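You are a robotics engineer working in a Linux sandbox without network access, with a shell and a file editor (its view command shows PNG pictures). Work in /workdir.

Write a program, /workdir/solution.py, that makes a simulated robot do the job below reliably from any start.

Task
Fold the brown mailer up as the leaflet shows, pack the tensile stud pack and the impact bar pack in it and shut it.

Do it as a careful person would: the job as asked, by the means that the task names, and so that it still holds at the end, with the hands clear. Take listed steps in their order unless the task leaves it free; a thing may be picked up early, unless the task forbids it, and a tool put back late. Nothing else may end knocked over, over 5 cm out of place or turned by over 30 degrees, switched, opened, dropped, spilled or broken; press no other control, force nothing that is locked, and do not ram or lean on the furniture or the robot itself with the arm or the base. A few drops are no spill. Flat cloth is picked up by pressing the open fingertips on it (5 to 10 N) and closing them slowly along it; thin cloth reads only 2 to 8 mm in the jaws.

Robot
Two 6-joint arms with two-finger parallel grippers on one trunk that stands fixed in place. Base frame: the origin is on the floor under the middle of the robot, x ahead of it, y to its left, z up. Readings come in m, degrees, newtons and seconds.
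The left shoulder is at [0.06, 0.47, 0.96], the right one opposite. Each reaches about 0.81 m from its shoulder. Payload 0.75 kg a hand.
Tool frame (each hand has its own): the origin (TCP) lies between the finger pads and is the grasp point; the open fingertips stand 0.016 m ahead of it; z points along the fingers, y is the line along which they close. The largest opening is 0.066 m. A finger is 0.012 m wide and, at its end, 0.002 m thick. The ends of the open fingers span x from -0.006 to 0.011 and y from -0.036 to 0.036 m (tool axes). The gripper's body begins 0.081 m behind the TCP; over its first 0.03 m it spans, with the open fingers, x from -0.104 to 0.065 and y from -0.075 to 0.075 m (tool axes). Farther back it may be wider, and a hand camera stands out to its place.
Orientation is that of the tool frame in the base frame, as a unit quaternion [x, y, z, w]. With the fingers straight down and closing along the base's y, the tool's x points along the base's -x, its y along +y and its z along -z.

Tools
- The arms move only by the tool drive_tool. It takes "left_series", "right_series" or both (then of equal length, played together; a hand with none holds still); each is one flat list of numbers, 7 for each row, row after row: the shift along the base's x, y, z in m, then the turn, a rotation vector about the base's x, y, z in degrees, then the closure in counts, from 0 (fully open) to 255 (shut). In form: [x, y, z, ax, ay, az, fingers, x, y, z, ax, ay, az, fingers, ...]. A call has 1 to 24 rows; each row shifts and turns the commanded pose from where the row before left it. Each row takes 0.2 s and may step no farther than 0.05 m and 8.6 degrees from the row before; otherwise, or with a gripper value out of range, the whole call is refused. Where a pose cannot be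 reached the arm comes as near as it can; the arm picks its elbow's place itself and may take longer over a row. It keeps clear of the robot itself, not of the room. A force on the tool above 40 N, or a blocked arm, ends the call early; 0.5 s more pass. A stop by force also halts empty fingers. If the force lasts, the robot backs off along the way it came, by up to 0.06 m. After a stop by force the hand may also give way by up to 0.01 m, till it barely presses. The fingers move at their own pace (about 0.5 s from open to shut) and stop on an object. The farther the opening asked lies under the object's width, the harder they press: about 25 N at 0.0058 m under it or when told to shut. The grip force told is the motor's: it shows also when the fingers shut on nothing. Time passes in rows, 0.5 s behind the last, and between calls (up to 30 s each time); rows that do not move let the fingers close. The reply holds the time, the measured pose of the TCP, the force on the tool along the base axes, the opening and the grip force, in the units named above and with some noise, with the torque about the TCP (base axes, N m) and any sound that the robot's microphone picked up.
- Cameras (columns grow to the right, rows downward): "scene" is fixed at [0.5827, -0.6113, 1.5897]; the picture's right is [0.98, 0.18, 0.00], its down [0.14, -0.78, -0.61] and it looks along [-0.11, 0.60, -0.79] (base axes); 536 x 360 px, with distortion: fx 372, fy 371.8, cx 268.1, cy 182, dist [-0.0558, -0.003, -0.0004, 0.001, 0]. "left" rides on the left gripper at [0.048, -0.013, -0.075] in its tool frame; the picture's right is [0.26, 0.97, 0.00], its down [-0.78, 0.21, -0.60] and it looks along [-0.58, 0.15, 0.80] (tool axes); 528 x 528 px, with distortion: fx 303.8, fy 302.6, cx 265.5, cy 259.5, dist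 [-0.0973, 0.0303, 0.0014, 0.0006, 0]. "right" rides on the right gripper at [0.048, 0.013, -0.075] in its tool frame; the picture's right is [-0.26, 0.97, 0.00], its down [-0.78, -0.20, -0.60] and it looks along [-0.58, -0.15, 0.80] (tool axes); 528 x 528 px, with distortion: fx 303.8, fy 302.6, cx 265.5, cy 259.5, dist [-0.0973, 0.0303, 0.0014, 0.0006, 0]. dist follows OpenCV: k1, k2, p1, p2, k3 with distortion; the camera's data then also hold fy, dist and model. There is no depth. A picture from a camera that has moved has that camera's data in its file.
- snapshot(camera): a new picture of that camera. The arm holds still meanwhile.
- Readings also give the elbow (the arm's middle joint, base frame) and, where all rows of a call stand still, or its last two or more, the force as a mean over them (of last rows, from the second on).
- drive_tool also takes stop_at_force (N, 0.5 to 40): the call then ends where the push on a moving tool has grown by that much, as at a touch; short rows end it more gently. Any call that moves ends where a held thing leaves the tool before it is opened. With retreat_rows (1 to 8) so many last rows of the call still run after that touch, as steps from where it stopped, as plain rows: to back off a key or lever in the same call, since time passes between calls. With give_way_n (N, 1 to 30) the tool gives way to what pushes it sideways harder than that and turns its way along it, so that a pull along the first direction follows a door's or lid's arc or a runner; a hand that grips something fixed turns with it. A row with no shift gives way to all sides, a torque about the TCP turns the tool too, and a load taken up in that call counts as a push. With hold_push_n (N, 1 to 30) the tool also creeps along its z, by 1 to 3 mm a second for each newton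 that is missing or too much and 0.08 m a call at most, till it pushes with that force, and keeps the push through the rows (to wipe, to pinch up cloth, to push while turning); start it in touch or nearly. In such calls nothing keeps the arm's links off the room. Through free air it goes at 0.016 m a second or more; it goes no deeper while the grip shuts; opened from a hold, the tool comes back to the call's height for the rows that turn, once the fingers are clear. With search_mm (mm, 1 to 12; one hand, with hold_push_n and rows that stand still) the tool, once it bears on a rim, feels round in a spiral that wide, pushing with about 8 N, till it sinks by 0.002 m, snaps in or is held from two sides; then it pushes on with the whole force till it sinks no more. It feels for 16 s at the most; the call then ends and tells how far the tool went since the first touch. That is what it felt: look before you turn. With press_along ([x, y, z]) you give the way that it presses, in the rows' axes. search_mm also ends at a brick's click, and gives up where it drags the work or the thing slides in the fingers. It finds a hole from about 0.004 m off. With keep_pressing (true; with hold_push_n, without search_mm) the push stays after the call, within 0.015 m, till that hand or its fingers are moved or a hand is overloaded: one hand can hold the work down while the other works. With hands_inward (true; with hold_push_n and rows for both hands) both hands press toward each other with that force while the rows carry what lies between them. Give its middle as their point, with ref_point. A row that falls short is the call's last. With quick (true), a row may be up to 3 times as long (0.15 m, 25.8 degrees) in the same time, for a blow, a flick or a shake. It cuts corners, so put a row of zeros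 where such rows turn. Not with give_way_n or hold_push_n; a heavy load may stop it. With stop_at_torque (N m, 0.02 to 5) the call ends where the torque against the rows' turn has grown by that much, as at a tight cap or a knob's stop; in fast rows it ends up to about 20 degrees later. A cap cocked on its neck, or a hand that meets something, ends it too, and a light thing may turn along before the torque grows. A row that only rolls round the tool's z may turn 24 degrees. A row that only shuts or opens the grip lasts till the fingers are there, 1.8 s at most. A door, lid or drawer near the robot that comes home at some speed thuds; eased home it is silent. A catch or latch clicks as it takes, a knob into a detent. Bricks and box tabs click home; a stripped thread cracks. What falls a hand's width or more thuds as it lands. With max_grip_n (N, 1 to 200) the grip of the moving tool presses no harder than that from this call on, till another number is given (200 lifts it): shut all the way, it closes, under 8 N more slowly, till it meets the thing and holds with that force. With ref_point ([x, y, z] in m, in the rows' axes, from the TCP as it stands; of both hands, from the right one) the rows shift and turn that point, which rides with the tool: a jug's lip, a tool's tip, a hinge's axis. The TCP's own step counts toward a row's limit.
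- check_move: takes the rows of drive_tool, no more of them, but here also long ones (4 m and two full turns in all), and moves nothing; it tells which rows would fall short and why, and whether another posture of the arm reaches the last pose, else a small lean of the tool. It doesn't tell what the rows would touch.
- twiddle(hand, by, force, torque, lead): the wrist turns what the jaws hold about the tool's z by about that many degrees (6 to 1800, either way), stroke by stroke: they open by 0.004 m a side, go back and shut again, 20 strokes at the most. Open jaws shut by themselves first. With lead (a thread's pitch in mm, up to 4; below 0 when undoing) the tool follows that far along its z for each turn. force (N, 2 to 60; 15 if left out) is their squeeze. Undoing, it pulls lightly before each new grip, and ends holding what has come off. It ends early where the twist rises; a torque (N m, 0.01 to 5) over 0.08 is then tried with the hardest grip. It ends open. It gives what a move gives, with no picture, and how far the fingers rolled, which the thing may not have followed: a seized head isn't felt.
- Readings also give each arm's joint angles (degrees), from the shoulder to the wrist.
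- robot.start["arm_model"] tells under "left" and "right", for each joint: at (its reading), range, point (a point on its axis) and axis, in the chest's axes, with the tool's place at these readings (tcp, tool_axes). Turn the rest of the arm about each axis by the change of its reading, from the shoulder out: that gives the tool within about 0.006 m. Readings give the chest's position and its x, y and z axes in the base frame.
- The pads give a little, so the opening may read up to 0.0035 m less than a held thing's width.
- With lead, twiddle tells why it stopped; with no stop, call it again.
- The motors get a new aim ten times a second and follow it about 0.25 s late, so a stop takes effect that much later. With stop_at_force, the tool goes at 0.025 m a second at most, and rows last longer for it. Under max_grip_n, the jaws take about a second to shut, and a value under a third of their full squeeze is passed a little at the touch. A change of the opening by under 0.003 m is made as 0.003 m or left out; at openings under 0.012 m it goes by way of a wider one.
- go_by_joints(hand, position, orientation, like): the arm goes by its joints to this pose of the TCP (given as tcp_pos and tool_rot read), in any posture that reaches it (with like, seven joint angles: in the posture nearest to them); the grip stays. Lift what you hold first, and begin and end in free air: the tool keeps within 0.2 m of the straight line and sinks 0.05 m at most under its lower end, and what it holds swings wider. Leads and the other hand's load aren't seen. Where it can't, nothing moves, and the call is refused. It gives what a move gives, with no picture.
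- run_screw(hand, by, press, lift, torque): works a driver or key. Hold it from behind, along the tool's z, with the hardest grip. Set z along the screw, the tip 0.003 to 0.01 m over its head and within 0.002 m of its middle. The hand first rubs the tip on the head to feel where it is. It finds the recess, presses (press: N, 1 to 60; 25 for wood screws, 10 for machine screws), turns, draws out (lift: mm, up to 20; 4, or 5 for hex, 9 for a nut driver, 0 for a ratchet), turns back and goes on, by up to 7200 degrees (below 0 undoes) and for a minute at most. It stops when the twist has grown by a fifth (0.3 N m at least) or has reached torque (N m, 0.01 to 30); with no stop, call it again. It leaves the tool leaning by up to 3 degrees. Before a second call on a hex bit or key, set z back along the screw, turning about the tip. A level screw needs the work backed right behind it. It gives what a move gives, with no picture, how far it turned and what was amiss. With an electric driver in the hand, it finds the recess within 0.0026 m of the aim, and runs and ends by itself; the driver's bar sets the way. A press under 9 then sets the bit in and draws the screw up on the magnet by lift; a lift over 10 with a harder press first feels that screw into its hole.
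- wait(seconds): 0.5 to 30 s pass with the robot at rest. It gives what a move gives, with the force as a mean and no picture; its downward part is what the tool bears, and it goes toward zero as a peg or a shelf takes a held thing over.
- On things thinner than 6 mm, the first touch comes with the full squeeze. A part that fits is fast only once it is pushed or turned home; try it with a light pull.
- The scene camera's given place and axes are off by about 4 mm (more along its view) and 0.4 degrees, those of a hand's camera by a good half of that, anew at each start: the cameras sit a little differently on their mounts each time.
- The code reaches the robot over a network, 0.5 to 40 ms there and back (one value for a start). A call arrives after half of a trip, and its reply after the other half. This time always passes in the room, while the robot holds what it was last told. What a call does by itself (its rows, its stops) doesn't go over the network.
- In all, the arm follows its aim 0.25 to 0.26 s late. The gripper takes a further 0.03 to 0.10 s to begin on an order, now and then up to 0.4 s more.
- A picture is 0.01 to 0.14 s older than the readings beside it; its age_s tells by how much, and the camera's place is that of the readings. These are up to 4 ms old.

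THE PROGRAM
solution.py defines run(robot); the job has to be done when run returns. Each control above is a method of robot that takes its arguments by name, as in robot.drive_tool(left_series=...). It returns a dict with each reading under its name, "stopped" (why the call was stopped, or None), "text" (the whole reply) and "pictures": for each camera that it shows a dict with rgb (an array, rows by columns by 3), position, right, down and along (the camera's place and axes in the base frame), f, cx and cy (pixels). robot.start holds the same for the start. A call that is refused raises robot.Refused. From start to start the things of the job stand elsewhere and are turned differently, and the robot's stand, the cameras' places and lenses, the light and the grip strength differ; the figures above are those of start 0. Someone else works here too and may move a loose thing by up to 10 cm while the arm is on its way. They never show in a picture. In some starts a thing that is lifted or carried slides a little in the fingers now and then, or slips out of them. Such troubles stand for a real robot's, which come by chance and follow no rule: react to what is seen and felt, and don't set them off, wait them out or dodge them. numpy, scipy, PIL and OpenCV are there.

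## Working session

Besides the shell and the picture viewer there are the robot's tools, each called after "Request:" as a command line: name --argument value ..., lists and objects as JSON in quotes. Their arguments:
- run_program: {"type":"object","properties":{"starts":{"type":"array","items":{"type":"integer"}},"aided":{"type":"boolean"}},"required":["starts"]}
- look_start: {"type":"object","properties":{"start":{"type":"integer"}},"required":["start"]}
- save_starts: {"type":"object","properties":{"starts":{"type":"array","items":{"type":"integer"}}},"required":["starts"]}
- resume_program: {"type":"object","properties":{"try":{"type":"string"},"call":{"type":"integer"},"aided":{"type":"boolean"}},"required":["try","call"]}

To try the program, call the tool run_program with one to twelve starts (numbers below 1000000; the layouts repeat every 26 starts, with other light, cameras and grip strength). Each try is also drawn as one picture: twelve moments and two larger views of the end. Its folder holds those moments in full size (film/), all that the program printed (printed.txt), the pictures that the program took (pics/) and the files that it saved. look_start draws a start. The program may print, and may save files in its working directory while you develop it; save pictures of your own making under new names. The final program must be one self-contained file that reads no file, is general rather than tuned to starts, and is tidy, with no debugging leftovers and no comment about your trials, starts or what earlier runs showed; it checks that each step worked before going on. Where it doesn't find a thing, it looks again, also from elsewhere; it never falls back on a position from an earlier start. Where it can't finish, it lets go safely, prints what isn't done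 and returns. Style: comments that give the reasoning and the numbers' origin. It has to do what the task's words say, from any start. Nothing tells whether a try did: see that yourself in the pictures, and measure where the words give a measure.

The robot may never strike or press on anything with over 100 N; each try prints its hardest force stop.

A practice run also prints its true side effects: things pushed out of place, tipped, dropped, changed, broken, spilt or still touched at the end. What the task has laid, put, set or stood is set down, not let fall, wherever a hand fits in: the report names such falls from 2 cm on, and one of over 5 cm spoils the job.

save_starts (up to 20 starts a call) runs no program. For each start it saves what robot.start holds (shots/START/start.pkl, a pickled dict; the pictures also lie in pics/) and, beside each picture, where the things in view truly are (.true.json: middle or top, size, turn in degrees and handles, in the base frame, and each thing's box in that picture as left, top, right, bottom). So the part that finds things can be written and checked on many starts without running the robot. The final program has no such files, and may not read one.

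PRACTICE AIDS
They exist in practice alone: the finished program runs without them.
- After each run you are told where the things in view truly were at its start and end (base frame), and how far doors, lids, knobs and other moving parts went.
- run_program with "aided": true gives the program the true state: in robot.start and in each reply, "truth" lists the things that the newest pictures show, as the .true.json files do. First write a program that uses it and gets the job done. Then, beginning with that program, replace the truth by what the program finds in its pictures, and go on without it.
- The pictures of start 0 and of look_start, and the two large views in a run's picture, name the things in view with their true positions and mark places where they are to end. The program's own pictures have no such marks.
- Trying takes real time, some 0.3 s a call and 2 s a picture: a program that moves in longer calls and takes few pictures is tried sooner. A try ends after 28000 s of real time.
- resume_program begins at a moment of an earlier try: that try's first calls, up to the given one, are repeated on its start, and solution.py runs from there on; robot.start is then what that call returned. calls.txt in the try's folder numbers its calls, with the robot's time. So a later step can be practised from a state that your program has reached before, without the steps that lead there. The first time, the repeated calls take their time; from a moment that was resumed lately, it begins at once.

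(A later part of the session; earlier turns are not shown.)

```bash
cd /workdir; cat dev/geo.py dev/bot.py dev/plan2.py
```

```text
import numpy as np, cv2, pickle, json, copy, time
from scipy.spatial.transform import Rotation as Rot
from scipy import ndimage
from scipy.optimize import least_squares
np.set_printoptions(precision=2, suppress=True, linewidth=200)
EX,EY,EZ=np.eye(3)
def unit(v):
    v=np.asarray(v,float); return v/np.linalg.norm(v)
def rv(R): return np.degrees(Rot.from_matrix(R).as_rotvec())
def rot(v): return Rot.from_rotvec(np.radians(v)).as_matrix()
def pose(R=np.eye(3),p=(0,0,0)):
    T=np.eye(4); T[:3,:3]=R; T[:3,3]=p; return T
def inv(T): return pose(T[:3,:3].T,-T[:3,:3].T@T[:3,3])
def ap(T,P): return np.asarray(P,float)@T[:3,:3].T+T[:3,3]
def about(p,v):
    R=rot(v); p=np.asarray(p,float); return pose(R,p-R@p)
def frame(z,y):
    z=unit(z); y=np.asarray(y,float); y=unit(y-z*(y@z)); return np.column_stack([np.cross(y,z),y,z])
DOWN=frame([0,0,-1],[0,1,0])

THICK=2.8
def mirror(half): return half+[(-x,y) for x,y in half[::-1]]
def build_panels():
    P={}
    def add(n,parent,hp,d,poly): P[n]=dict(parent=parent,at=np.array([*hp,0.]),axis=np.cross([*d,0.],EZ),out=np.array([*d,0.]),poly=np.array(poly,float))
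    add('base',None,(0,0),(1,0),mirror([(98.3,-61.5),(98.3,61.5)]))
    add('front','base',(0,-61.5),(0,-1),mirror([(95.3,-61.5),(95.3,-120.4),(10.5,-120.4),(9.1,-115.2),(5.3,-111.3)])+[(0,-110)][:0])
    add('back','base',(0,61.5),(0,1),mirror([(95.3,61.5),(95.3,120.6)]))
    add('lid','back',(0,120.6),(0,1),mirror([(87.3,120.6),(87.3,240.1)]))
    add('tuck','lid',(0,240.1),(0,1),mirror([(82.5,240.1),(82.5,270.6),(80.8,279),(76.1,286.2),(68.9,290.9),(60.5,292.6)]))
    for s,k in((-1,'L'),(1,'R')):
        f=lambda poly,t=1:[(s*x,t*y) for x,y in poly]
        ear=[(94.9,64.3),(149,64.3),(152.5,68),(152.5,102.5),(128,116.5),(94.9,118.7)]
        add('fear'+k,'front',(s*94.9,-90),(s,0),f(ear,-1))
        add('bear'+k,'back',(s*94.9,90),(s,0),f(ear))
        add('outer'+k,'base',(s*98.3,0),(s,0),f([(98.3,-63),(157.4,-63),(157.4,63),(98.3,63)]))
        add('top'+k,'outer'+k,(s*157.4,0),(s,0),f([(157.4,-59.7),(164.1,-59.7),(164.1,59.7),(157.4,59.7)]))
        add('inner'+k,'top'+k,(s*164.1,0),(s,0),f([(164.1,-59.7),(221.7,-56.5),(221.7,56.5),(164.1,59.7)]))
        add('wing'+k,'lid',(s*87,180),(s,0),f([(87,123),(100,125),(110,131.5),(120,142.5),(130,157.5),(137.2,173),(137.2,215.8),(87,233.7)]))
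    return P
PANELS=build_panels(); NAMES=list(PANELS); HINGES=NAMES[1:]
SLOTS=[np.array([(s*89.6,t*19.6),(s*93.7,t*19.6),(s*93.7,t*44.8),(s*89.6,t*44.8)]) for s in(-1,1) for t in(-1,1)]
def panel_poses(B,ang):
    T={'base':B}
    for n in HINGES:
        p=PANELS[n]; T[n]=T[p['parent']]@about(p['at'],p['axis']*ang.get(n,0.))
    return T
class Cam:
    def __init__(s,pic):
        s.rgb=pic['rgb']; s.size=s.rgb.shape[1::-1]; s.free=None; s.arms=(); R=np.column_stack([pic['right'],pic['down'],pic['along']]); U,_,V=np.linalg.svd(R)
        s.T0=pose(U@V,np.array(pic['position'])*1000); s.T=s.T0.copy()
        s.K=np.array([[pic['f'],0,pic['cx']],[0,pic.get('fy',pic['f']),pic['cy']],[0,0,1.]]); s.dist=np.array(pic.get('dist',np.zeros(5)),float)
    def px(s,P):
        Q=ap(inv(s.T),P); z=np.maximum(Q[...,2],1e-3); x=Q[...,0]/z; y=Q[...,1]/z; r=x*x+y*y; k1,k2,p1,p2,k3=s.dist
        r=np.minimum(r,2.5); g=1+k1*r+k2*r*r+k3*r**3
        return np.stack([s.K[0,0]*(x*g+2*p1*x*y+p2*(r+2*x*x))+s.K[0,2],s.K[1,1]*(y*g+p1*(r+2*y*y)+2*p2*x*y)+s.K[1,2]],-1)
def samp(im,uv): return cv2.remap(im,uv[...,0].astype(np.float32),uv[...,1].astype(np.float32),cv2.INTER_LINEAR,borderMode=cv2.BORDER_REPLICATE)
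class Chain:
    def __init__(s,m,chest=(0,0,960.)):
        j=[0,1,3,4,5,6]; s.at=np.array(m['at'])[j]; s.lim=np.array(m['range'])[j]
        s.pt=np.array(m['point'])[j]*1000+chest; s.ax=np.array([unit(m['axis'][k]) for k in j])
        U,_,V=np.linalg.svd(np.array(m['tool_axes']).T); s.T0=pose(U@V,np.array(m['tcp'])*1000+chest)
    def moved(s,X):
        c=copy.copy(s); c.pt=ap(X,s.pt); c.ax=s.ax@X[:3,:3].T; c.T0=X@s.T0; return c
    def fk(s,q,full=False):
        T=np.eye(4); pts=[]; axs=[]
        for p,a,d in zip(s.pt,s.ax,q-s.at):
            pts.append(ap(T,p)); axs.append(T[:3,:3]@a); T=T@about(p,a*d)
        return (T@s.T0,np.array(pts),np.array(axs)) if full else T@s.T0
    def jac(s,q):
        T,p,a=s.fk(q,True); return T,np.vstack([np.cross(a,T[:3,3]-p).T*np.pi/180,a.T])
    def ik(s,T,q):
        q=np.array(q,float)
        for _ in range(60):
            A,J=s.jac(q); e=np.r_[(T-A)[:3,3],rv(T[:3,:3]@A[:3,:3].T)]
            if abs(e).max()<1e-3: break
            d=np.linalg.solve(J.T@J+1e-4*np.eye(6),J.T@e); q+=d/max(1,abs(d).max()/15)
        return q,abs(e).max()
    def grav(s,q):
        T,p,a=s.fk(q,True); u=unit(p[2]-p[1])
        L=[(p[1]+226*u-24*np.cross(a[1],u),.8,1),(p[2]+(p[4]-p[2])*.49,1.11,2),(ap(T,[0,0,-106]),1.12,5)]
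        return sum(np.einsum('ij,ij->i',np.cross(c-p,-EZ*9.81e-3*m),a)*(np.arange(6)<=last) for c,m,last in L)
HANDS=('left','right'); JI=[0,1,3,4,5,6]
SHORT={'front wall':'front','back wall':'back','lid':'lid','tuck flap':'tuck'}
for s_,k_ in(('left','L'),('right','R')):
    SHORT.update({s_+' front ear':'fear'+k_,s_+' back ear':'bear'+k_,s_+' outer wall':'outer'+k_,s_+' wall top':'top'+k_,s_+' inner wall':'inner'+k_,s_+' lid wing':'wing'+k_})
TIP=np.array([4.5,0,16.]); DELTA=np.array([.2,.85,.55,.25,.15,.4])
KP=np.array([1.45,4.6,4.3,.5,1.25,.2])
SH={'left':np.array([60,470,960.]),'right':np.array([60,-470,960.])}
LOGF=open('log.txt','w')
def log(*a): print(*a,file=LOGF,flush=True)
def interp(A,B,u): return pose(rot(rv(B[:3,:3]@A[:3,:3].T)*u)@A[:3,:3],A[:3,3]+u*(B-A)[:3,3])
def at(p,z,y,tip=TIP):
    R=frame(z,y); return pose(R,np.asarray(p,float)-R@tip)
def dirn(az,el):
    a,e=np.radians([az,el]); return np.array([np.cos(a)*np.cos(e),np.sin(a)*np.cos(e),-np.sin(e)])
def cnt(w): return float(np.clip(255*(1-w/66),0,255))
def hor(az): return dirn(az,0)
SAG=np.array([0,.118,.132,.36,.36,0]); F0=np.array([.305,.219,.391,.111,.096,.324]); F1=np.array([0,.4,.11,.3,.26,0])
class Stop(Exception): pass
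class Saver(pickle.Pickler):
    def persistent_id(s,o): return o.__name__ if isinstance(o,type) and o.__name__ in('Arm','Chain','Cam','Pack','Mailer','Shape','Label') else None
    def reducer_override(s,o): return (object.__new__,(type(o),),{k:v for k,v in vars(o).items() if k not in('soft','M')}) if type(o).__name__ in('Arm','Chain','Cam','Pack','Mailer','Shape','Label') else NotImplemented
class Loader(pickle.Unpickler):
    def persistent_load(s,n): return globals()[n]
def dump(o,f):
    with open(f,'wb') as F: Saver(F).dump(o)
def load(f): return Loader(open(f,'rb')).load()
class Arm:
    pt=TIP; pinching=lost=False
    def __init__(s,h,st):
        s.h=h; s.ch=s.told=Chain(st['arm_model'][h]); s.off=np.zeros(6); s.s=np.zeros(6); s.read(st)
        s.cmd=s.Tr.copy(); s.qd=s.q.copy(); s.qc=s.q.copy(); s.g=0; s.lens=Cam(st['pictures'][h]); s.lens.rgb=None; s.HE=inv(s.Tr)@s.lens.T0
        s.x=np.c_[np.zeros(6),np.ones(6)]; s.P=np.tile(np.diag([.2**2,.25**2]),(6,1,1)); s.f=np.zeros(3); s.qh=s.q.copy(); s.run=np.zeros(6); s.way=0.; s.fr=F0
    def read(s,r):
        h=s.h; s.Tr=pose(Rot.from_quat(r[h+'_tool_rot']).as_matrix(),np.array(r[h+'_tcp_pos'])*1000)
        q=np.array(r[h+'_joint angles'])[JI]; A,J=s.told.jac(q); W=np.array([10,10,10,15,15,15.])
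        e=np.r_[(s.Tr-A)[:3,3],rv(s.Tr[:3,:3]@A[:3,:3].T)]*W; J=J*W[:,None]
        s.q=q+np.linalg.solve(J.T@J+900*np.eye(6),J.T@e); s.F=np.array(r[h+'_contact_force']); s.w=r[h+'_grip_width']*1000
    @property
    def T(s): return s.ch.fk(s.q+s.off)
    @property
    def width(s): return 66*(1-s.g/255)
    @property
    def goal(s): return s.ch.fk(s.qd+s.off)
    @property
    def force(s):
        T,p,a=s.ch.fk(s.q+s.off,True); J=np.cross(a,ap(T,s.pt)-p)/1000; W=1/(KP*np.array([.15,.5,.4,.3,.25,.3]))
        return s.f+np.linalg.lstsq(J*W[:,None],KP*(s.qd-s.q)*W,rcond=None)[0]
    def row(s,T):
        q,e=s.ch.ik(T,s.qd+s.off); q=q-s.off
        if e>.5 or (q<s.ch.lim[:,0]+1).any() or (q>s.ch.lim[:,1]-1).any(): raise RuntimeError(f'{s.h} unreachable {T[:3,3]} {q} {e}')
        return s.rowq(q)
    def rowq(s,q):
        d=q-s.qh; mv=abs(d)>[.03,.03,.04,.1,.1,.2]; sg=np.where(mv,np.sign(d),s.s)
        s.run=np.where(sg==s.s,s.run,0)+abs(d)*mv; s.s=sg; s.qh=np.where(mv,q,s.qh); s.way+=abs(q-s.qd)[:5].max(); s.qd=q; return s.send()
    def lead(s):
        T,p,a=s.ch.fk(s.qd+s.off,True); push=np.einsum('ij,j->i',np.cross(a,ap(T,s.pt)-p),s.f)/1000/KP
        sag=-SAG*s.ch.grav(s.qd+s.off); s.fr=s.s*(F0+F1*abs(sag+push*SAG*KP)); return sag+s.x[:,0]+s.fr*s.x[:,1]+push
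    def send(s):
        s.qc=s.qd+s.lead(); C=s.told.fk(s.qc); r=[*((C-s.cmd)[:3,3]/1000),*rv(C[:3,:3]@s.cmd[:3,:3].T),s.g]; s.cmd=C; return r
    def learn(s):
        A,G=s.T,s.goal; e=np.linalg.norm(ap(A,TIP)-ap(G,TIP)); er=np.linalg.norm(rv(A[:3,:3]@G[:3,:3].T))
        if e>6 or er>2.5: log('  off aim',s.h,round(e,1),round(er,1))
        if e>14 or s.lost: s.qh=s.q.copy(); s.run*=0; return
        s.P[:,0,0]+=min(s.way,60)*.0005+.0002; s.way=0.
        for j in np.where(s.run>.3)[0]:
            H=np.array([1,s.fr[j]]); K=s.P[j]@H/(H@s.P[j]@H+[.09,.1,.15,.2,.17,.22][j]**2); s.x[j]+=K*np.clip(s.qd[j]-s.q[j],-.8,.8); s.P[j]-=np.outer(K,H@s.P[j])
        s.qh=s.q.copy(); s.run*=0
class Bot:
    holder=None; things={}; clicks=0; pressed=False; busy=()
    def __init__(s,robot):
        s.r=robot; s.truth={}; s.true={}; s.ang=dict.fromkeys(HINGES,0.); s.n=0; s.scene=np.eye(4); s.latched=set(); s.packs=[]; s.packed=[]
        s.A={h:Arm(h,robot.start) for h in HANDS}; s.L,s.R=s.A['left'],s.A['right']; s.take(robot.start,0)
    def take(s,r,n=1):
        s.n+=n
        if 'left_tcp_pos' in r:
            for a in s.A.values(): a.read(r)
        s.fresh=[]
        for t in r.get('truth',[]):
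            s.truth[t['name']]=t; k=SHORT.get(t['name'][13:])
            if k: s.true[k]=t['now']; s.fresh.append(k)
        odd=[l for l in r['text'].split('\n') if not any(k in l for k in('stops so far','time:','_tcp_pos','_tool_rot','_contact_force','_mean force','_ft_torque','_grip_','_joint angles','_elbow','joints allow','chest ','taken'))]
        s.clicks+=sum(l.count('click') for l in r['text'].split('\n') if l.startswith('heard')); s.time=r.get('time',getattr(s,'time',0))
        if odd and n and not r.get('stopped'): log('  ODD',s.n,odd)
        return r
    def mark(s,name):
        dump({k:v for k,v in vars(s).items() if k!='r'},f'state_{s.n}.pkl'); log('MARK',name,'call',s.n,'t',round(s.time))
    @staticmethod
    def restore(robot,run,call):
        b=Bot.__new__(Bot); vars(b).update(load(f'/workdir/runs/{run}/state_{call}.pkl')); b.r=robot; b.take(robot.start,0); return b
    def B(s):
        m=s.truth['brown mailer']; return pose(rot([0,0,m['yaw']]),(m['centre'][0]*1000,m['centre'][1]*1000,741.4))
    def eye(s,h,T,w=66):
        """the hand's camera with the tool at T"""
        a=s.A[h]; o=s.A[OTHER[h]]; cam=copy.copy(a.lens); cam.T=T@a.HE; cam.free=finger_mask(cam,a.HE,w); cam.arms=swept(o,[(o.T,o.w)]); return cam
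    def snap(s,c):
        pic=s.take(s.r.snapshot(camera=c))['pictures'][c]
        if c in s.A: a=s.A[c]; cam=s.eye(c,a.T,a.w); cam.q=a.q.copy(); cam.rgb=pic['rgb']
        else: cam=Cam(pic); cam.T=s.scene@cam.T; cam.arms=np.vstack([swept(a,[(a.T,a.w)]) for a in s.A.values()])
        cam.name=c; return cam
    def drive(s,rows,**kw):
        A=np.array(list(rows.values()),float); k=np.maximum(np.linalg.norm(A[...,:3],axis=2)/.049,np.linalg.norm(A[...,3:6],axis=2)/8.5).max(0).astype(int)+1
        A[...,:6]/=k[:,None]; rows=dict(zip(rows,np.repeat(A,k,1))); n=k.sum()
        for i in range(0,n,24):
            r=s.take(s.r.drive_tool(**{h+'_series':[float(x) for row in rr[i:i+24] for x in row] for h,rr in rows.items()},**kw))
            if 'out of reach' in r['text'] and not r['stopped']:
                for h in rows: a=s.A[h]; a.qd=a.q.copy(); a.qh=a.q.copy(); a.run*=0; a.cmd=a.told.fk(a.q+a.lead()); a.lost=True
                raise Stop()
            if r['stopped']:
                log('STOP',s.n,r['stopped'][:60],[(a.F.round(),(a.Tr-a.cmd)[:3,3].round()) for a in s.A.values()])
                if 'held thing' in r['stopped']:
                    for h in rows: a=s.A[h]; a.qd=a.q.copy(); a.qh=a.q.copy(); a.run*=0; a.send(); a.lost=True
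                    return r
                for a in s.A.values(): a.cmd=a.Tr.copy(); a.qd=a.q.copy(); a.qh=a.q.copy(); a.f=np.zeros(3); a.run*=0; a.lost=True
                raise Stop()
        return r
    def go(s,left=None,right=None,v=150.,w=30.,hold=0,g={},free=True,**kw):
        P={h:[t if isinstance(t,tuple) else (t,None,None) for t in (T if isinstance(T,list) else [T])] for h,T in(('left',left),('right',right)) if T is not None}
        m=max(len(p) for p in P.values()); P={h:p+[p[-1]]*(m-len(p)) for h,p in P.items()}; rows={h:[] for h in P}
        for h in P: s.A[h].g=g.get(h,s.A[h].g)
        for k in range(m):
            S={h:s.A[h].goal for h in P}
            n=max(1,*[int(np.ceil(max(np.linalg.norm(ap(P[h][k][0],TIP)-ap(S[h],TIP))/v,np.linalg.norm(rv(P[h][k][0][:3,:3]@S[h][:3,:3].T))/w)*5-1e-6)) for h in P])
            for h in P:
                a=s.A[h]; T,f,wd=P[h][k]; f0,g0=a.f,a.g; E=pose(p=a.pt)
                for u in (np.arange(n)+1)/n:
                    if f is not None: a.f=f0+u*(s.B0[:3,:3]@np.array(f,float)-f0)
                    if wd is not None: a.g=g0+u*(cnt(wd)-g0)
                    rows[h].append(a.row(interp(S[h]@E,T@E,u)@inv(E)))
                    if s.holder and s.holder[0] not in P:
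                        o=s.A[s.holder[0]]; o.f=-EZ*s.holder[1]-.7*a.f*[1,1,0]; rows.setdefault(o.h,[]).append(o.send())
        for h in rows: rows[h]+=[[0]*6+[s.A[h].g]]*hold
        r=s.drive(rows,**kw)
        if free:
            for h in P: s.A[h].learn()
        return r
    def settle(s,*hands,tol=1.2,n=3):
        for _ in range(n):
            H=[h for h in hands if np.linalg.norm(ap(s.A[h].T,TIP)-ap(s.A[h].goal,TIP))>tol]
            if not H: break
            s.drive({h:[s.A[h].rowq(s.A[h].qd)] for h in H})
            for h in H: a=s.A[h]; a.run+=.3*(a.run>0); a.learn()
    def sync(s,h):
        a=s.A[h]; T=pose(p=[0,0,15])@a.Tr; s.take(s.r.go_by_joints(hand=h,position=[float(x) for x in T[:3,3]/1000],orientation=[float(x) for x in Rot.from_matrix(T[:3,:3]).as_quat()],like=[float(x) for x in np.insert(a.q,2,0)]))
        a.cmd=T; a.qd=a.q.copy(); a.qh=a.q.copy(); a.lost=False
    def grip(s,h,g,n=3,**kw):
        s.A[h].g=g; return s.drive({h:[[0]*6+[g]]*n},**kw)
    def tip(s,h,tip=None): return ap(inv(s.B0)@s.A[h].T,s.A[h].pt if tip is None else tip)
    def say(s,tag,*names,hands=HANDS):
        m=s.truth.get('brown mailer',dict(centre=s.B0[:3,3]/1000,yaw=0,tilt=0)); d=ap(inv(s.B0),np.array(m['centre'])*1000)
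        log(s.n,tag,*[f'{h[0]} tip {s.tip(h).round(1)} err {(s.tip(h)-ap(inv(s.B0)@s.A[h].goal,s.A[h].pt)).round(1)} P {(s.B0[:3,:3].T@s.A[h].force).round(1)}' for h in hands],'raw',*[round(np.linalg.norm(a.F)) for a in s.A.values()],'box',d.round(0),m['yaw'],m['tilt'],*[f"{n}={s.true.get(n)}{'' if n in s.fresh else '?'}" for n in names])
PARK={'left':pose(DOWN,[330,300,1020]),'right':pose(DOWN,[330,-300,1020])}
def spin(axis,deg):
    K=np.cross(np.eye(3),axis); t=np.radians(deg)[...,None,None]; return np.eye(3)+np.sin(t)*K+(1-np.cos(t))*(K@K)
def arc(c,r,th,out,up=EZ,off=0.):
    t=np.radians(th); e=np.cos(t)*out+np.sin(t)*up; n=np.sin(t)*out-np.cos(t)*up; return np.asarray(c,float)+r*e+off*n
def place(x,y,yaw): return pose(rot([0,0,yaw]),[x,y,741.4])
class Reach:
    def __init__(s,ch):
        T,p,a=ch.fk(np.zeros(6),True); s.ch=ch; s.S=p[1]; s.a=a; s.R0=T[:3,:3]; s.w=ap(inv(T),p[4]); s.er=np.cross(a[1],EZ)
        s.L=np.linalg.norm([p[2]-p[1],p[4]-p[2]],axis=1); s.p0=[np.arctan2(-d[2],d@s.er) for d in(p[2]-p[1],p[4]-p[2])]
        s.E=np.column_stack([a[3],a[4],np.cross(a[3],a[4])])
    def __call__(s,T):
        W=T[:,:3,:3]@s.w+T[:,:3,3]; d=W-s.S; x,y=d@s.er,d@s.a[1]; az=np.degrees(np.arctan2(y,x)); r=np.hypot(x,y); D=np.hypot(r,d[:,2]); l1,l2=s.L
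        pit=np.arctan2(-d[:,2],r); p1=pit-np.arccos(np.clip((D*D+l1*l1-l2*l2)/(2*D*l1),-1,1)); p2=pit+np.arccos(np.clip((D*D+l2*l2-l1*l1)/(2*D*l2),-1,1))
        q2=np.degrees(p1-s.p0[0]); q23=np.degrees(p2-s.p0[1]); A=spin(EZ,az); M=s.E.T@np.swapaxes(A@spin(s.a[1],q23),1,2)@T[:,:3,:3]@s.R0.T@s.E
        q=np.column_stack([az*s.a[0][2],q2,q23-q2,*np.degrees([np.arctan2(M[:,1,0],-M[:,2,0]),np.arccos(np.clip(M[:,0,0],-1,1)),np.arctan2(M[:,0,1],M[:,0,2])])])
        elbow=s.S+l1*(np.cos(p1)[:,None]*(A@s.er)-np.sin(p1)[:,None]*EZ)
        return q,W,elbow,l1+l2-D
FINGER=np.array([(4.5,1.5,12,4),(4.5,4,-2,9),(2,9,-22,15),(-12,13,-46,15),(12,13,-46,15),(0,13,-66,20)],float)
BODY=np.array([(0,y,-88,24) for y in(-56,-20,20,56)]+[(48,0,-77,22),(-45,0,-108,30),(-78,0,-108,30),(0,0,-120,34),(0,0,-160,36),(0,0,-200,36)],float)
FOREARM=np.array([.17,.34,.5,.67,.84,1]); RAD=np.r_[FINGER[:,3],FINGER[:,3],BODY[:,3],[32]*6]; NF=2*len(FINGER)
BOXES=np.array([(0,0,-87.5,25,75,12.5),(45,0,-77,20,28,15),(-64.5,0,-110,39.5,28,29.5),(0,0,-165,32,36,65)],np.float32)
CORNERS=np.array([(x,y,16.) for x in(0,9.5) for y in(-2,2)])
def balls(a,T,w):
    q,W,E,slack=Reach(a.ch)(T); F=FINGER[:,:3]+[0,w/2,0]; C=np.vstack([F,F*[1,-1,1],BODY[:,:3]])
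    return np.concatenate([C@np.swapaxes(T[:,:3,:3],1,2)+T[:,None,:3,3],W[:,None]+(E-W)[:,None]*FOREARM[:,None]],1),q,slack
def gap_box(P,T,half,rad=RAD):
    d=abs((P-T[:3,3])@T[:3,:3])-half; return np.linalg.norm(np.maximum(d,0),axis=-1)+np.minimum(d.max(-1),0)-rad
def hand_gaps(T,w,P):
    """least distances of the points P from the fingers and from the gripper's body, for each pose"""
    if not len(P): return np.full((2,len(T)),99.)
    P=P[np.linalg.norm(P-T[:,:3,3].mean(0),axis=1)<290]
    if not len(P): return np.full((2,len(T)),99.)
    R=T[:,:3,:3].astype(np.float32); P=(P-T[0,:3,3]).astype(np.float32); o=np.einsum('ni,nij->jn',T[:,:3,3]-T[0,:3,3],T[:,:3,:3]).astype(np.float32)
    x,y,z=[R[:,:,k]@P.T-o[k][:,None] for k in range(3)]; y=abs(y); t=y-np.float32(w/2); a=16-z; f=np.maximum(-t,-a)
    for g in((t-2-.39*a)/1.073,(x-10-.27*a)/1.036,(-x-.5-.42*a)/1.085,np.maximum(t,abs(x))-27,a-97): np.maximum(f,g,out=f)
    body=np.min([np.maximum(np.maximum(abs(x-c[0])-c[3],y-c[4]),abs(z-c[2])-c[5]).min(1) for c in BOXES],0)
    return np.array([f.min(1),body])
def panel_points(poly,step=7.,grid=16.):
    P=[a+(b-a)*u for a,b in zip(poly,np.roll(poly,-1,0)) for u in np.arange(0,1,1/np.ceil(np.linalg.norm(b-a)/step))]; lo,hi=poly.min(0),poly.max(0)
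    P+=[(x,y) for x in np.arange(lo[0]+grid/2,hi[0],grid) for y in np.arange(lo[1]+grid/2,hi[1],grid) if cv2.pointPolygonTest(poly.astype(np.float32),(x,y),True)>4]
    return np.c_[P,np.zeros(len(P))]
CLOUD={n:panel_points(p['poly']) for n,p in PANELS.items()}
def card(B,ang,names=HINGES):
    T=panel_poses(np.eye(4),ang); P=np.vstack([np.zeros((0,3))]+[ap(T[n],CLOUD[n]) for n in names]); return ap(B,P[P[:,2]>4])
PLATE=(pose(p=[30,0,800]),np.array([150,600,30.]))
EASY=dict(mount=30,elbow=10,reach=30,limit=12,wrist=20,plate=25,table=15,things=25,hands=35,body=25,finger=9,touch=12)
def penalty(m): return sum(10*(np.maximum(1-v/EASY[k],0))**2+100*(v<-5*(k=='finger')) for k,v in m.items())
def margins(b,h,T,w,cloud,touch=(),avoid=None,keep=None,things=None):
    a=b.A[h]; P,q,slack=balls(a,T,w); lim=a.ch.lim; qq=q-a.off
    m=dict(mount=(np.linalg.norm(P[:,:-3,:2]-SH[h][:2],axis=2)-RAD[:-3]).min(1)-80,elbow=160-q[:,2],reach=slack-12,limit=np.minimum(qq-lim[:,0],lim[:,1]-qq).min(1)-2,wrist=q[:,4]-10,plate=gap_box(P,*PLATE).min(1)-3,table=(P[:,NF:,2]-RAD[NF:]).min(1)-b.B0[2,3])
    things=(standing(b)+lying(b) if b.things else ()) if things is None else things
    if things: m['things']=np.min([gap_box(P,*t).min(1) for t in things],0)
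    k=np.arange(len(T))
    def prune(n):
        nonlocal k,m,P
        if keep is not None and len(k)>n: i=np.argsort(penalty(m)+keep[k])[:n]; k=k[i]; P=P[i]; m={n_:v[i] for n_,v in m.items()}
    prune(1500)
    if avoid is None: o=b.A[OTHER[h]]; avoid=swept(o,[(o.goal,o.width)])
    if len(avoid):
        Q=P.reshape(-1,3); d=np.sqrt(np.maximum((Q*Q).sum(1)[:,None]+(avoid[:,:3]**2).sum(1)-2*Q@avoid[:,:3].T,0))-avoid[:,3]; m['hands']=(d.min(1).reshape(len(P),-1)-RAD).min(1)
    prune(900); f,body=hand_gaps(T[k],w,cloud)-1.4; ft,bt=hand_gaps(T[k],w,touch)-1.4
    m.update(finger=f,body=np.minimum(body,bt)-2,touch=ft+12)
    return m,q[k],k
OTHER=dict(left='right',right='left')
def swept(a,poses):
    S=np.vstack([np.c_[balls(a,T[None],w)[0][0],RAD] for T,w in poses]); return S[np.unique(np.round(S/[14,14,14,6]),axis=0,return_index=True)[1]]
def all_orientations(top=72,step=9,roll=15):
    R=[]
    for l in range(0,top+1,step):
        n=max(1,round(360*np.sin(np.radians(l))/step))
        for az in np.arange(n)*360/n: R.append(rot(hor(az+90)*l)@spin(EZ,np.arange(0,360,roll))@DOWN)
    return np.concatenate(R)
ANY=all_orientations()
def tilted(out,lean,side,flip): return rot(np.cross(EZ,out)*lean)@rot(out*side)@frame(-EZ,out*flip)
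class At:
    """one waypoint with its choice of tool orientations, in the box frame"""
    def __init__(s,p,R=ANY,w=0.,pt=TIP,n=None,cost=0.,ang={},touch=(),skip=(),back=0.,f=(0,0,0),things=None,B=None):
        s.R=R=np.asarray(R); s.w=w; s.ang=ang; s.touch=touch; s.skip=skip; s.f=np.asarray(f,float); s.things=things; s.cost=cost+np.zeros(len(R)); s.pt=np.broadcast_to(np.asarray(pt,float),(len(R),3))
        s.p=np.asarray(p,float)-back*R[:,:,2]
        if n is not None: s.p=s.p-np.outer((np.einsum('nij,kj,i->nk',R,CORNERS-TIP,n)).max(1),n)
        s.T=np.tile(np.eye(4),(len(R),1,1)); s.T[:,:3,:3]=R; s.T[:,:3,3]=s.p-np.einsum('nij,nj->ni',R,s.pt); s.B=B
class Way:
    """the chosen pose of a waypoint"""
    @property
    def T(s): return (s.b.B0 if s.B is None else s.B)@s.local
    def __init__(s,b,at,i): s.b=b; s.B=at.B; s.local=at.T[i]; s.R=at.R[i]; s.p=at.p[i]; s.pt=at.pt[i]; s.w=at.w; s.f=at.f; s.ang=at.ang; s.i=i
def plan(b,h,S,tag='',avoid=None,extra=(),turn=30.,stiff=1.,strict=True,same=False):
    """the chain of orientations through the waypoints S that keeps best clear and turns least"""
    def scene(s):
        B=b.B0 if s.B is None else s.B; ang={**b.ang,**s.ang}; names=[n for n in HINGES if n not in s.touch and n not in s.skip]
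        M=b.B0 if B is I4 else B; return B,np.vstack([card(M,ang,names),*extra]),card(M,ang,s.touch)
    C=[scene(s) for s in S]; L=[]; picks=[]
    if same:
        bound=sum(penalty(margins(b,h,B@s.T,s.w,(),(),(),None,s.things)[0])+s.cost for s,(B,_,_) in zip(S,C)); order=np.argsort(bound); total=np.inf
        for k in np.array_split(order,len(order)//400+1):
            if bound[k[0]]>=min(total,150) and picks: break
            M=[margins(b,h,B@s.T[k],s.w,cloud,touch,avoid,None,s.things) for s,(B,cloud,touch) in zip(S,C)]; c=sum(penalty(m)+s.cost[k] for s,(m,_,_) in zip(S,M))+sum(200*(abs(u[1]-v[1]).max(1)>60) for u,v in zip(M,M[1:])); i=c.argmin()
            if c[i]<total: total=c[i]; picks=[(k[i],q[i],{n:v[i] for n,v in m.items()}) for m,q,_ in M]
    else:
        for s,(B,cloud,touch) in zip(S,C):
            m,q,k=margins(b,h,B@s.T,s.w,cloud,touch,avoid,s.cost,s.things); c=penalty(m)+s.cost[k]; R=s.R[k].reshape(-1,9); prev=None
            if L:
                c0,q0,R0=L[-1][:3]; d=np.degrees(np.arccos(np.clip((R@R0.T-1)/2,-1,1))); dq=np.max([abs(q[:,j,None]-q0[:,j]) for j in(3,5)],0)
                t=c0+200*(dq>60)+stiff*(d/12)**2+(dq/40)**2+200*(d>turn); prev=t.argmin(1); c=c+t.min(1)
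            L.append((c,q,R,prev,k,m))
        i=L[-1][0].argmin(); total=L[-1][0][i]
        for c,q,R,prev,k,m in L[::-1]:
            picks.insert(0,(k[i],q[i],{n:v[i] for n,v in m.items()})); i=i if prev is None else prev[i]
    out=[]; low={}
    for s,(B,_,_),(i,q,m) in zip(S,C,picks):
        out.append(Way(b,s,i)); out[-1].q=q; out[-1].low={n:round(v) for n,v in m.items() if v<EASY[n]*.6}
        for n,v in m.items(): low[n]=min(low.get(n,99),v)
    b.last=total; b.low={k:round(v) for k,v in low.items() if v<EASY[k]*.6}
    if tag: log('plan',tag,h,round(total),b.low)
    if strict and total>=100+10*len(S): raise Stop()
    return out
def travel(b,h,T,w=None,v=55.,extra=()):
    if b.A[h].lost: b.sync(h)
    a=b.A[h]; rc=Reach(a.ch); q0=a.qd+a.off; q1=a.ch.ik(T,rc(T[None])[0][0])[0]; cloud=np.vstack([card(b.B0,b.ang),*extra]); w0=a.width; w=w0 if w is None else w; best=None
    def lifted(T,z,pull):
        p=T[:3,3]; return rc(pose(T[:3,:3],p+[0,0,z]+pull*unit((SH[h]-p)*[1,1,0]))[None])[0][0]
    for cost,z,pull in((0,0,0),(1,60,0),(2,60,80),(2.5,130,40),(3,130,140),(4,200,120),(4.5,60,200),(5,260,200)):
        K=[q0,q1] if z==0 else [q0,lifted(a.goal,z,pull),lifted(T,z,pull),q1]; Q=[]
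        for qa,qb in zip(K,K[1:]):
            n=int((abs(qb-qa)*[1.9,1.9,1.5,1.2,1.2,1]).max()/(v/5)*1.3)+1; Q+=list(qa+(qb-qa)*((np.arange(n)+1)/n)[:,None])
        m,*_=margins(b,h,np.array([a.ch.fk(q) for q in Q]),max(w,w0),cloud); m['body']=np.minimum(m['body'],m.pop('finger')); c=penalty(m).max()+cost
        if not best or c<best[0]: best=(c,Q,m)
        if best[0]<=cost+.5: break
    if best[0]>8: log('travel',h,{k:round(x.min()) for k,x in best[2].items() if x.min()<EASY[k]*.6})
    a.g=cnt(w); rows=[]
    Q=[q0]+best[1]
    for q in Q[1:-1]+[Q[-2]+(Q[-1]-Q[-2])*u for u in(.55,.85,1)]:
        q=q-a.off; A,C=a.ch.fk(a.qd),a.ch.fk(q); n=int(max(np.linalg.norm((A-C)[:3,3])/40,np.linalg.norm(rv(A[:3,:3].T@C[:3,:3]))/7))+1; qa=a.qd
        rows+=[a.rowq(qa+(q-qa)*(k+1)/n) for k in range(n)]
    b.drive({h:rows}); a.learn()
```

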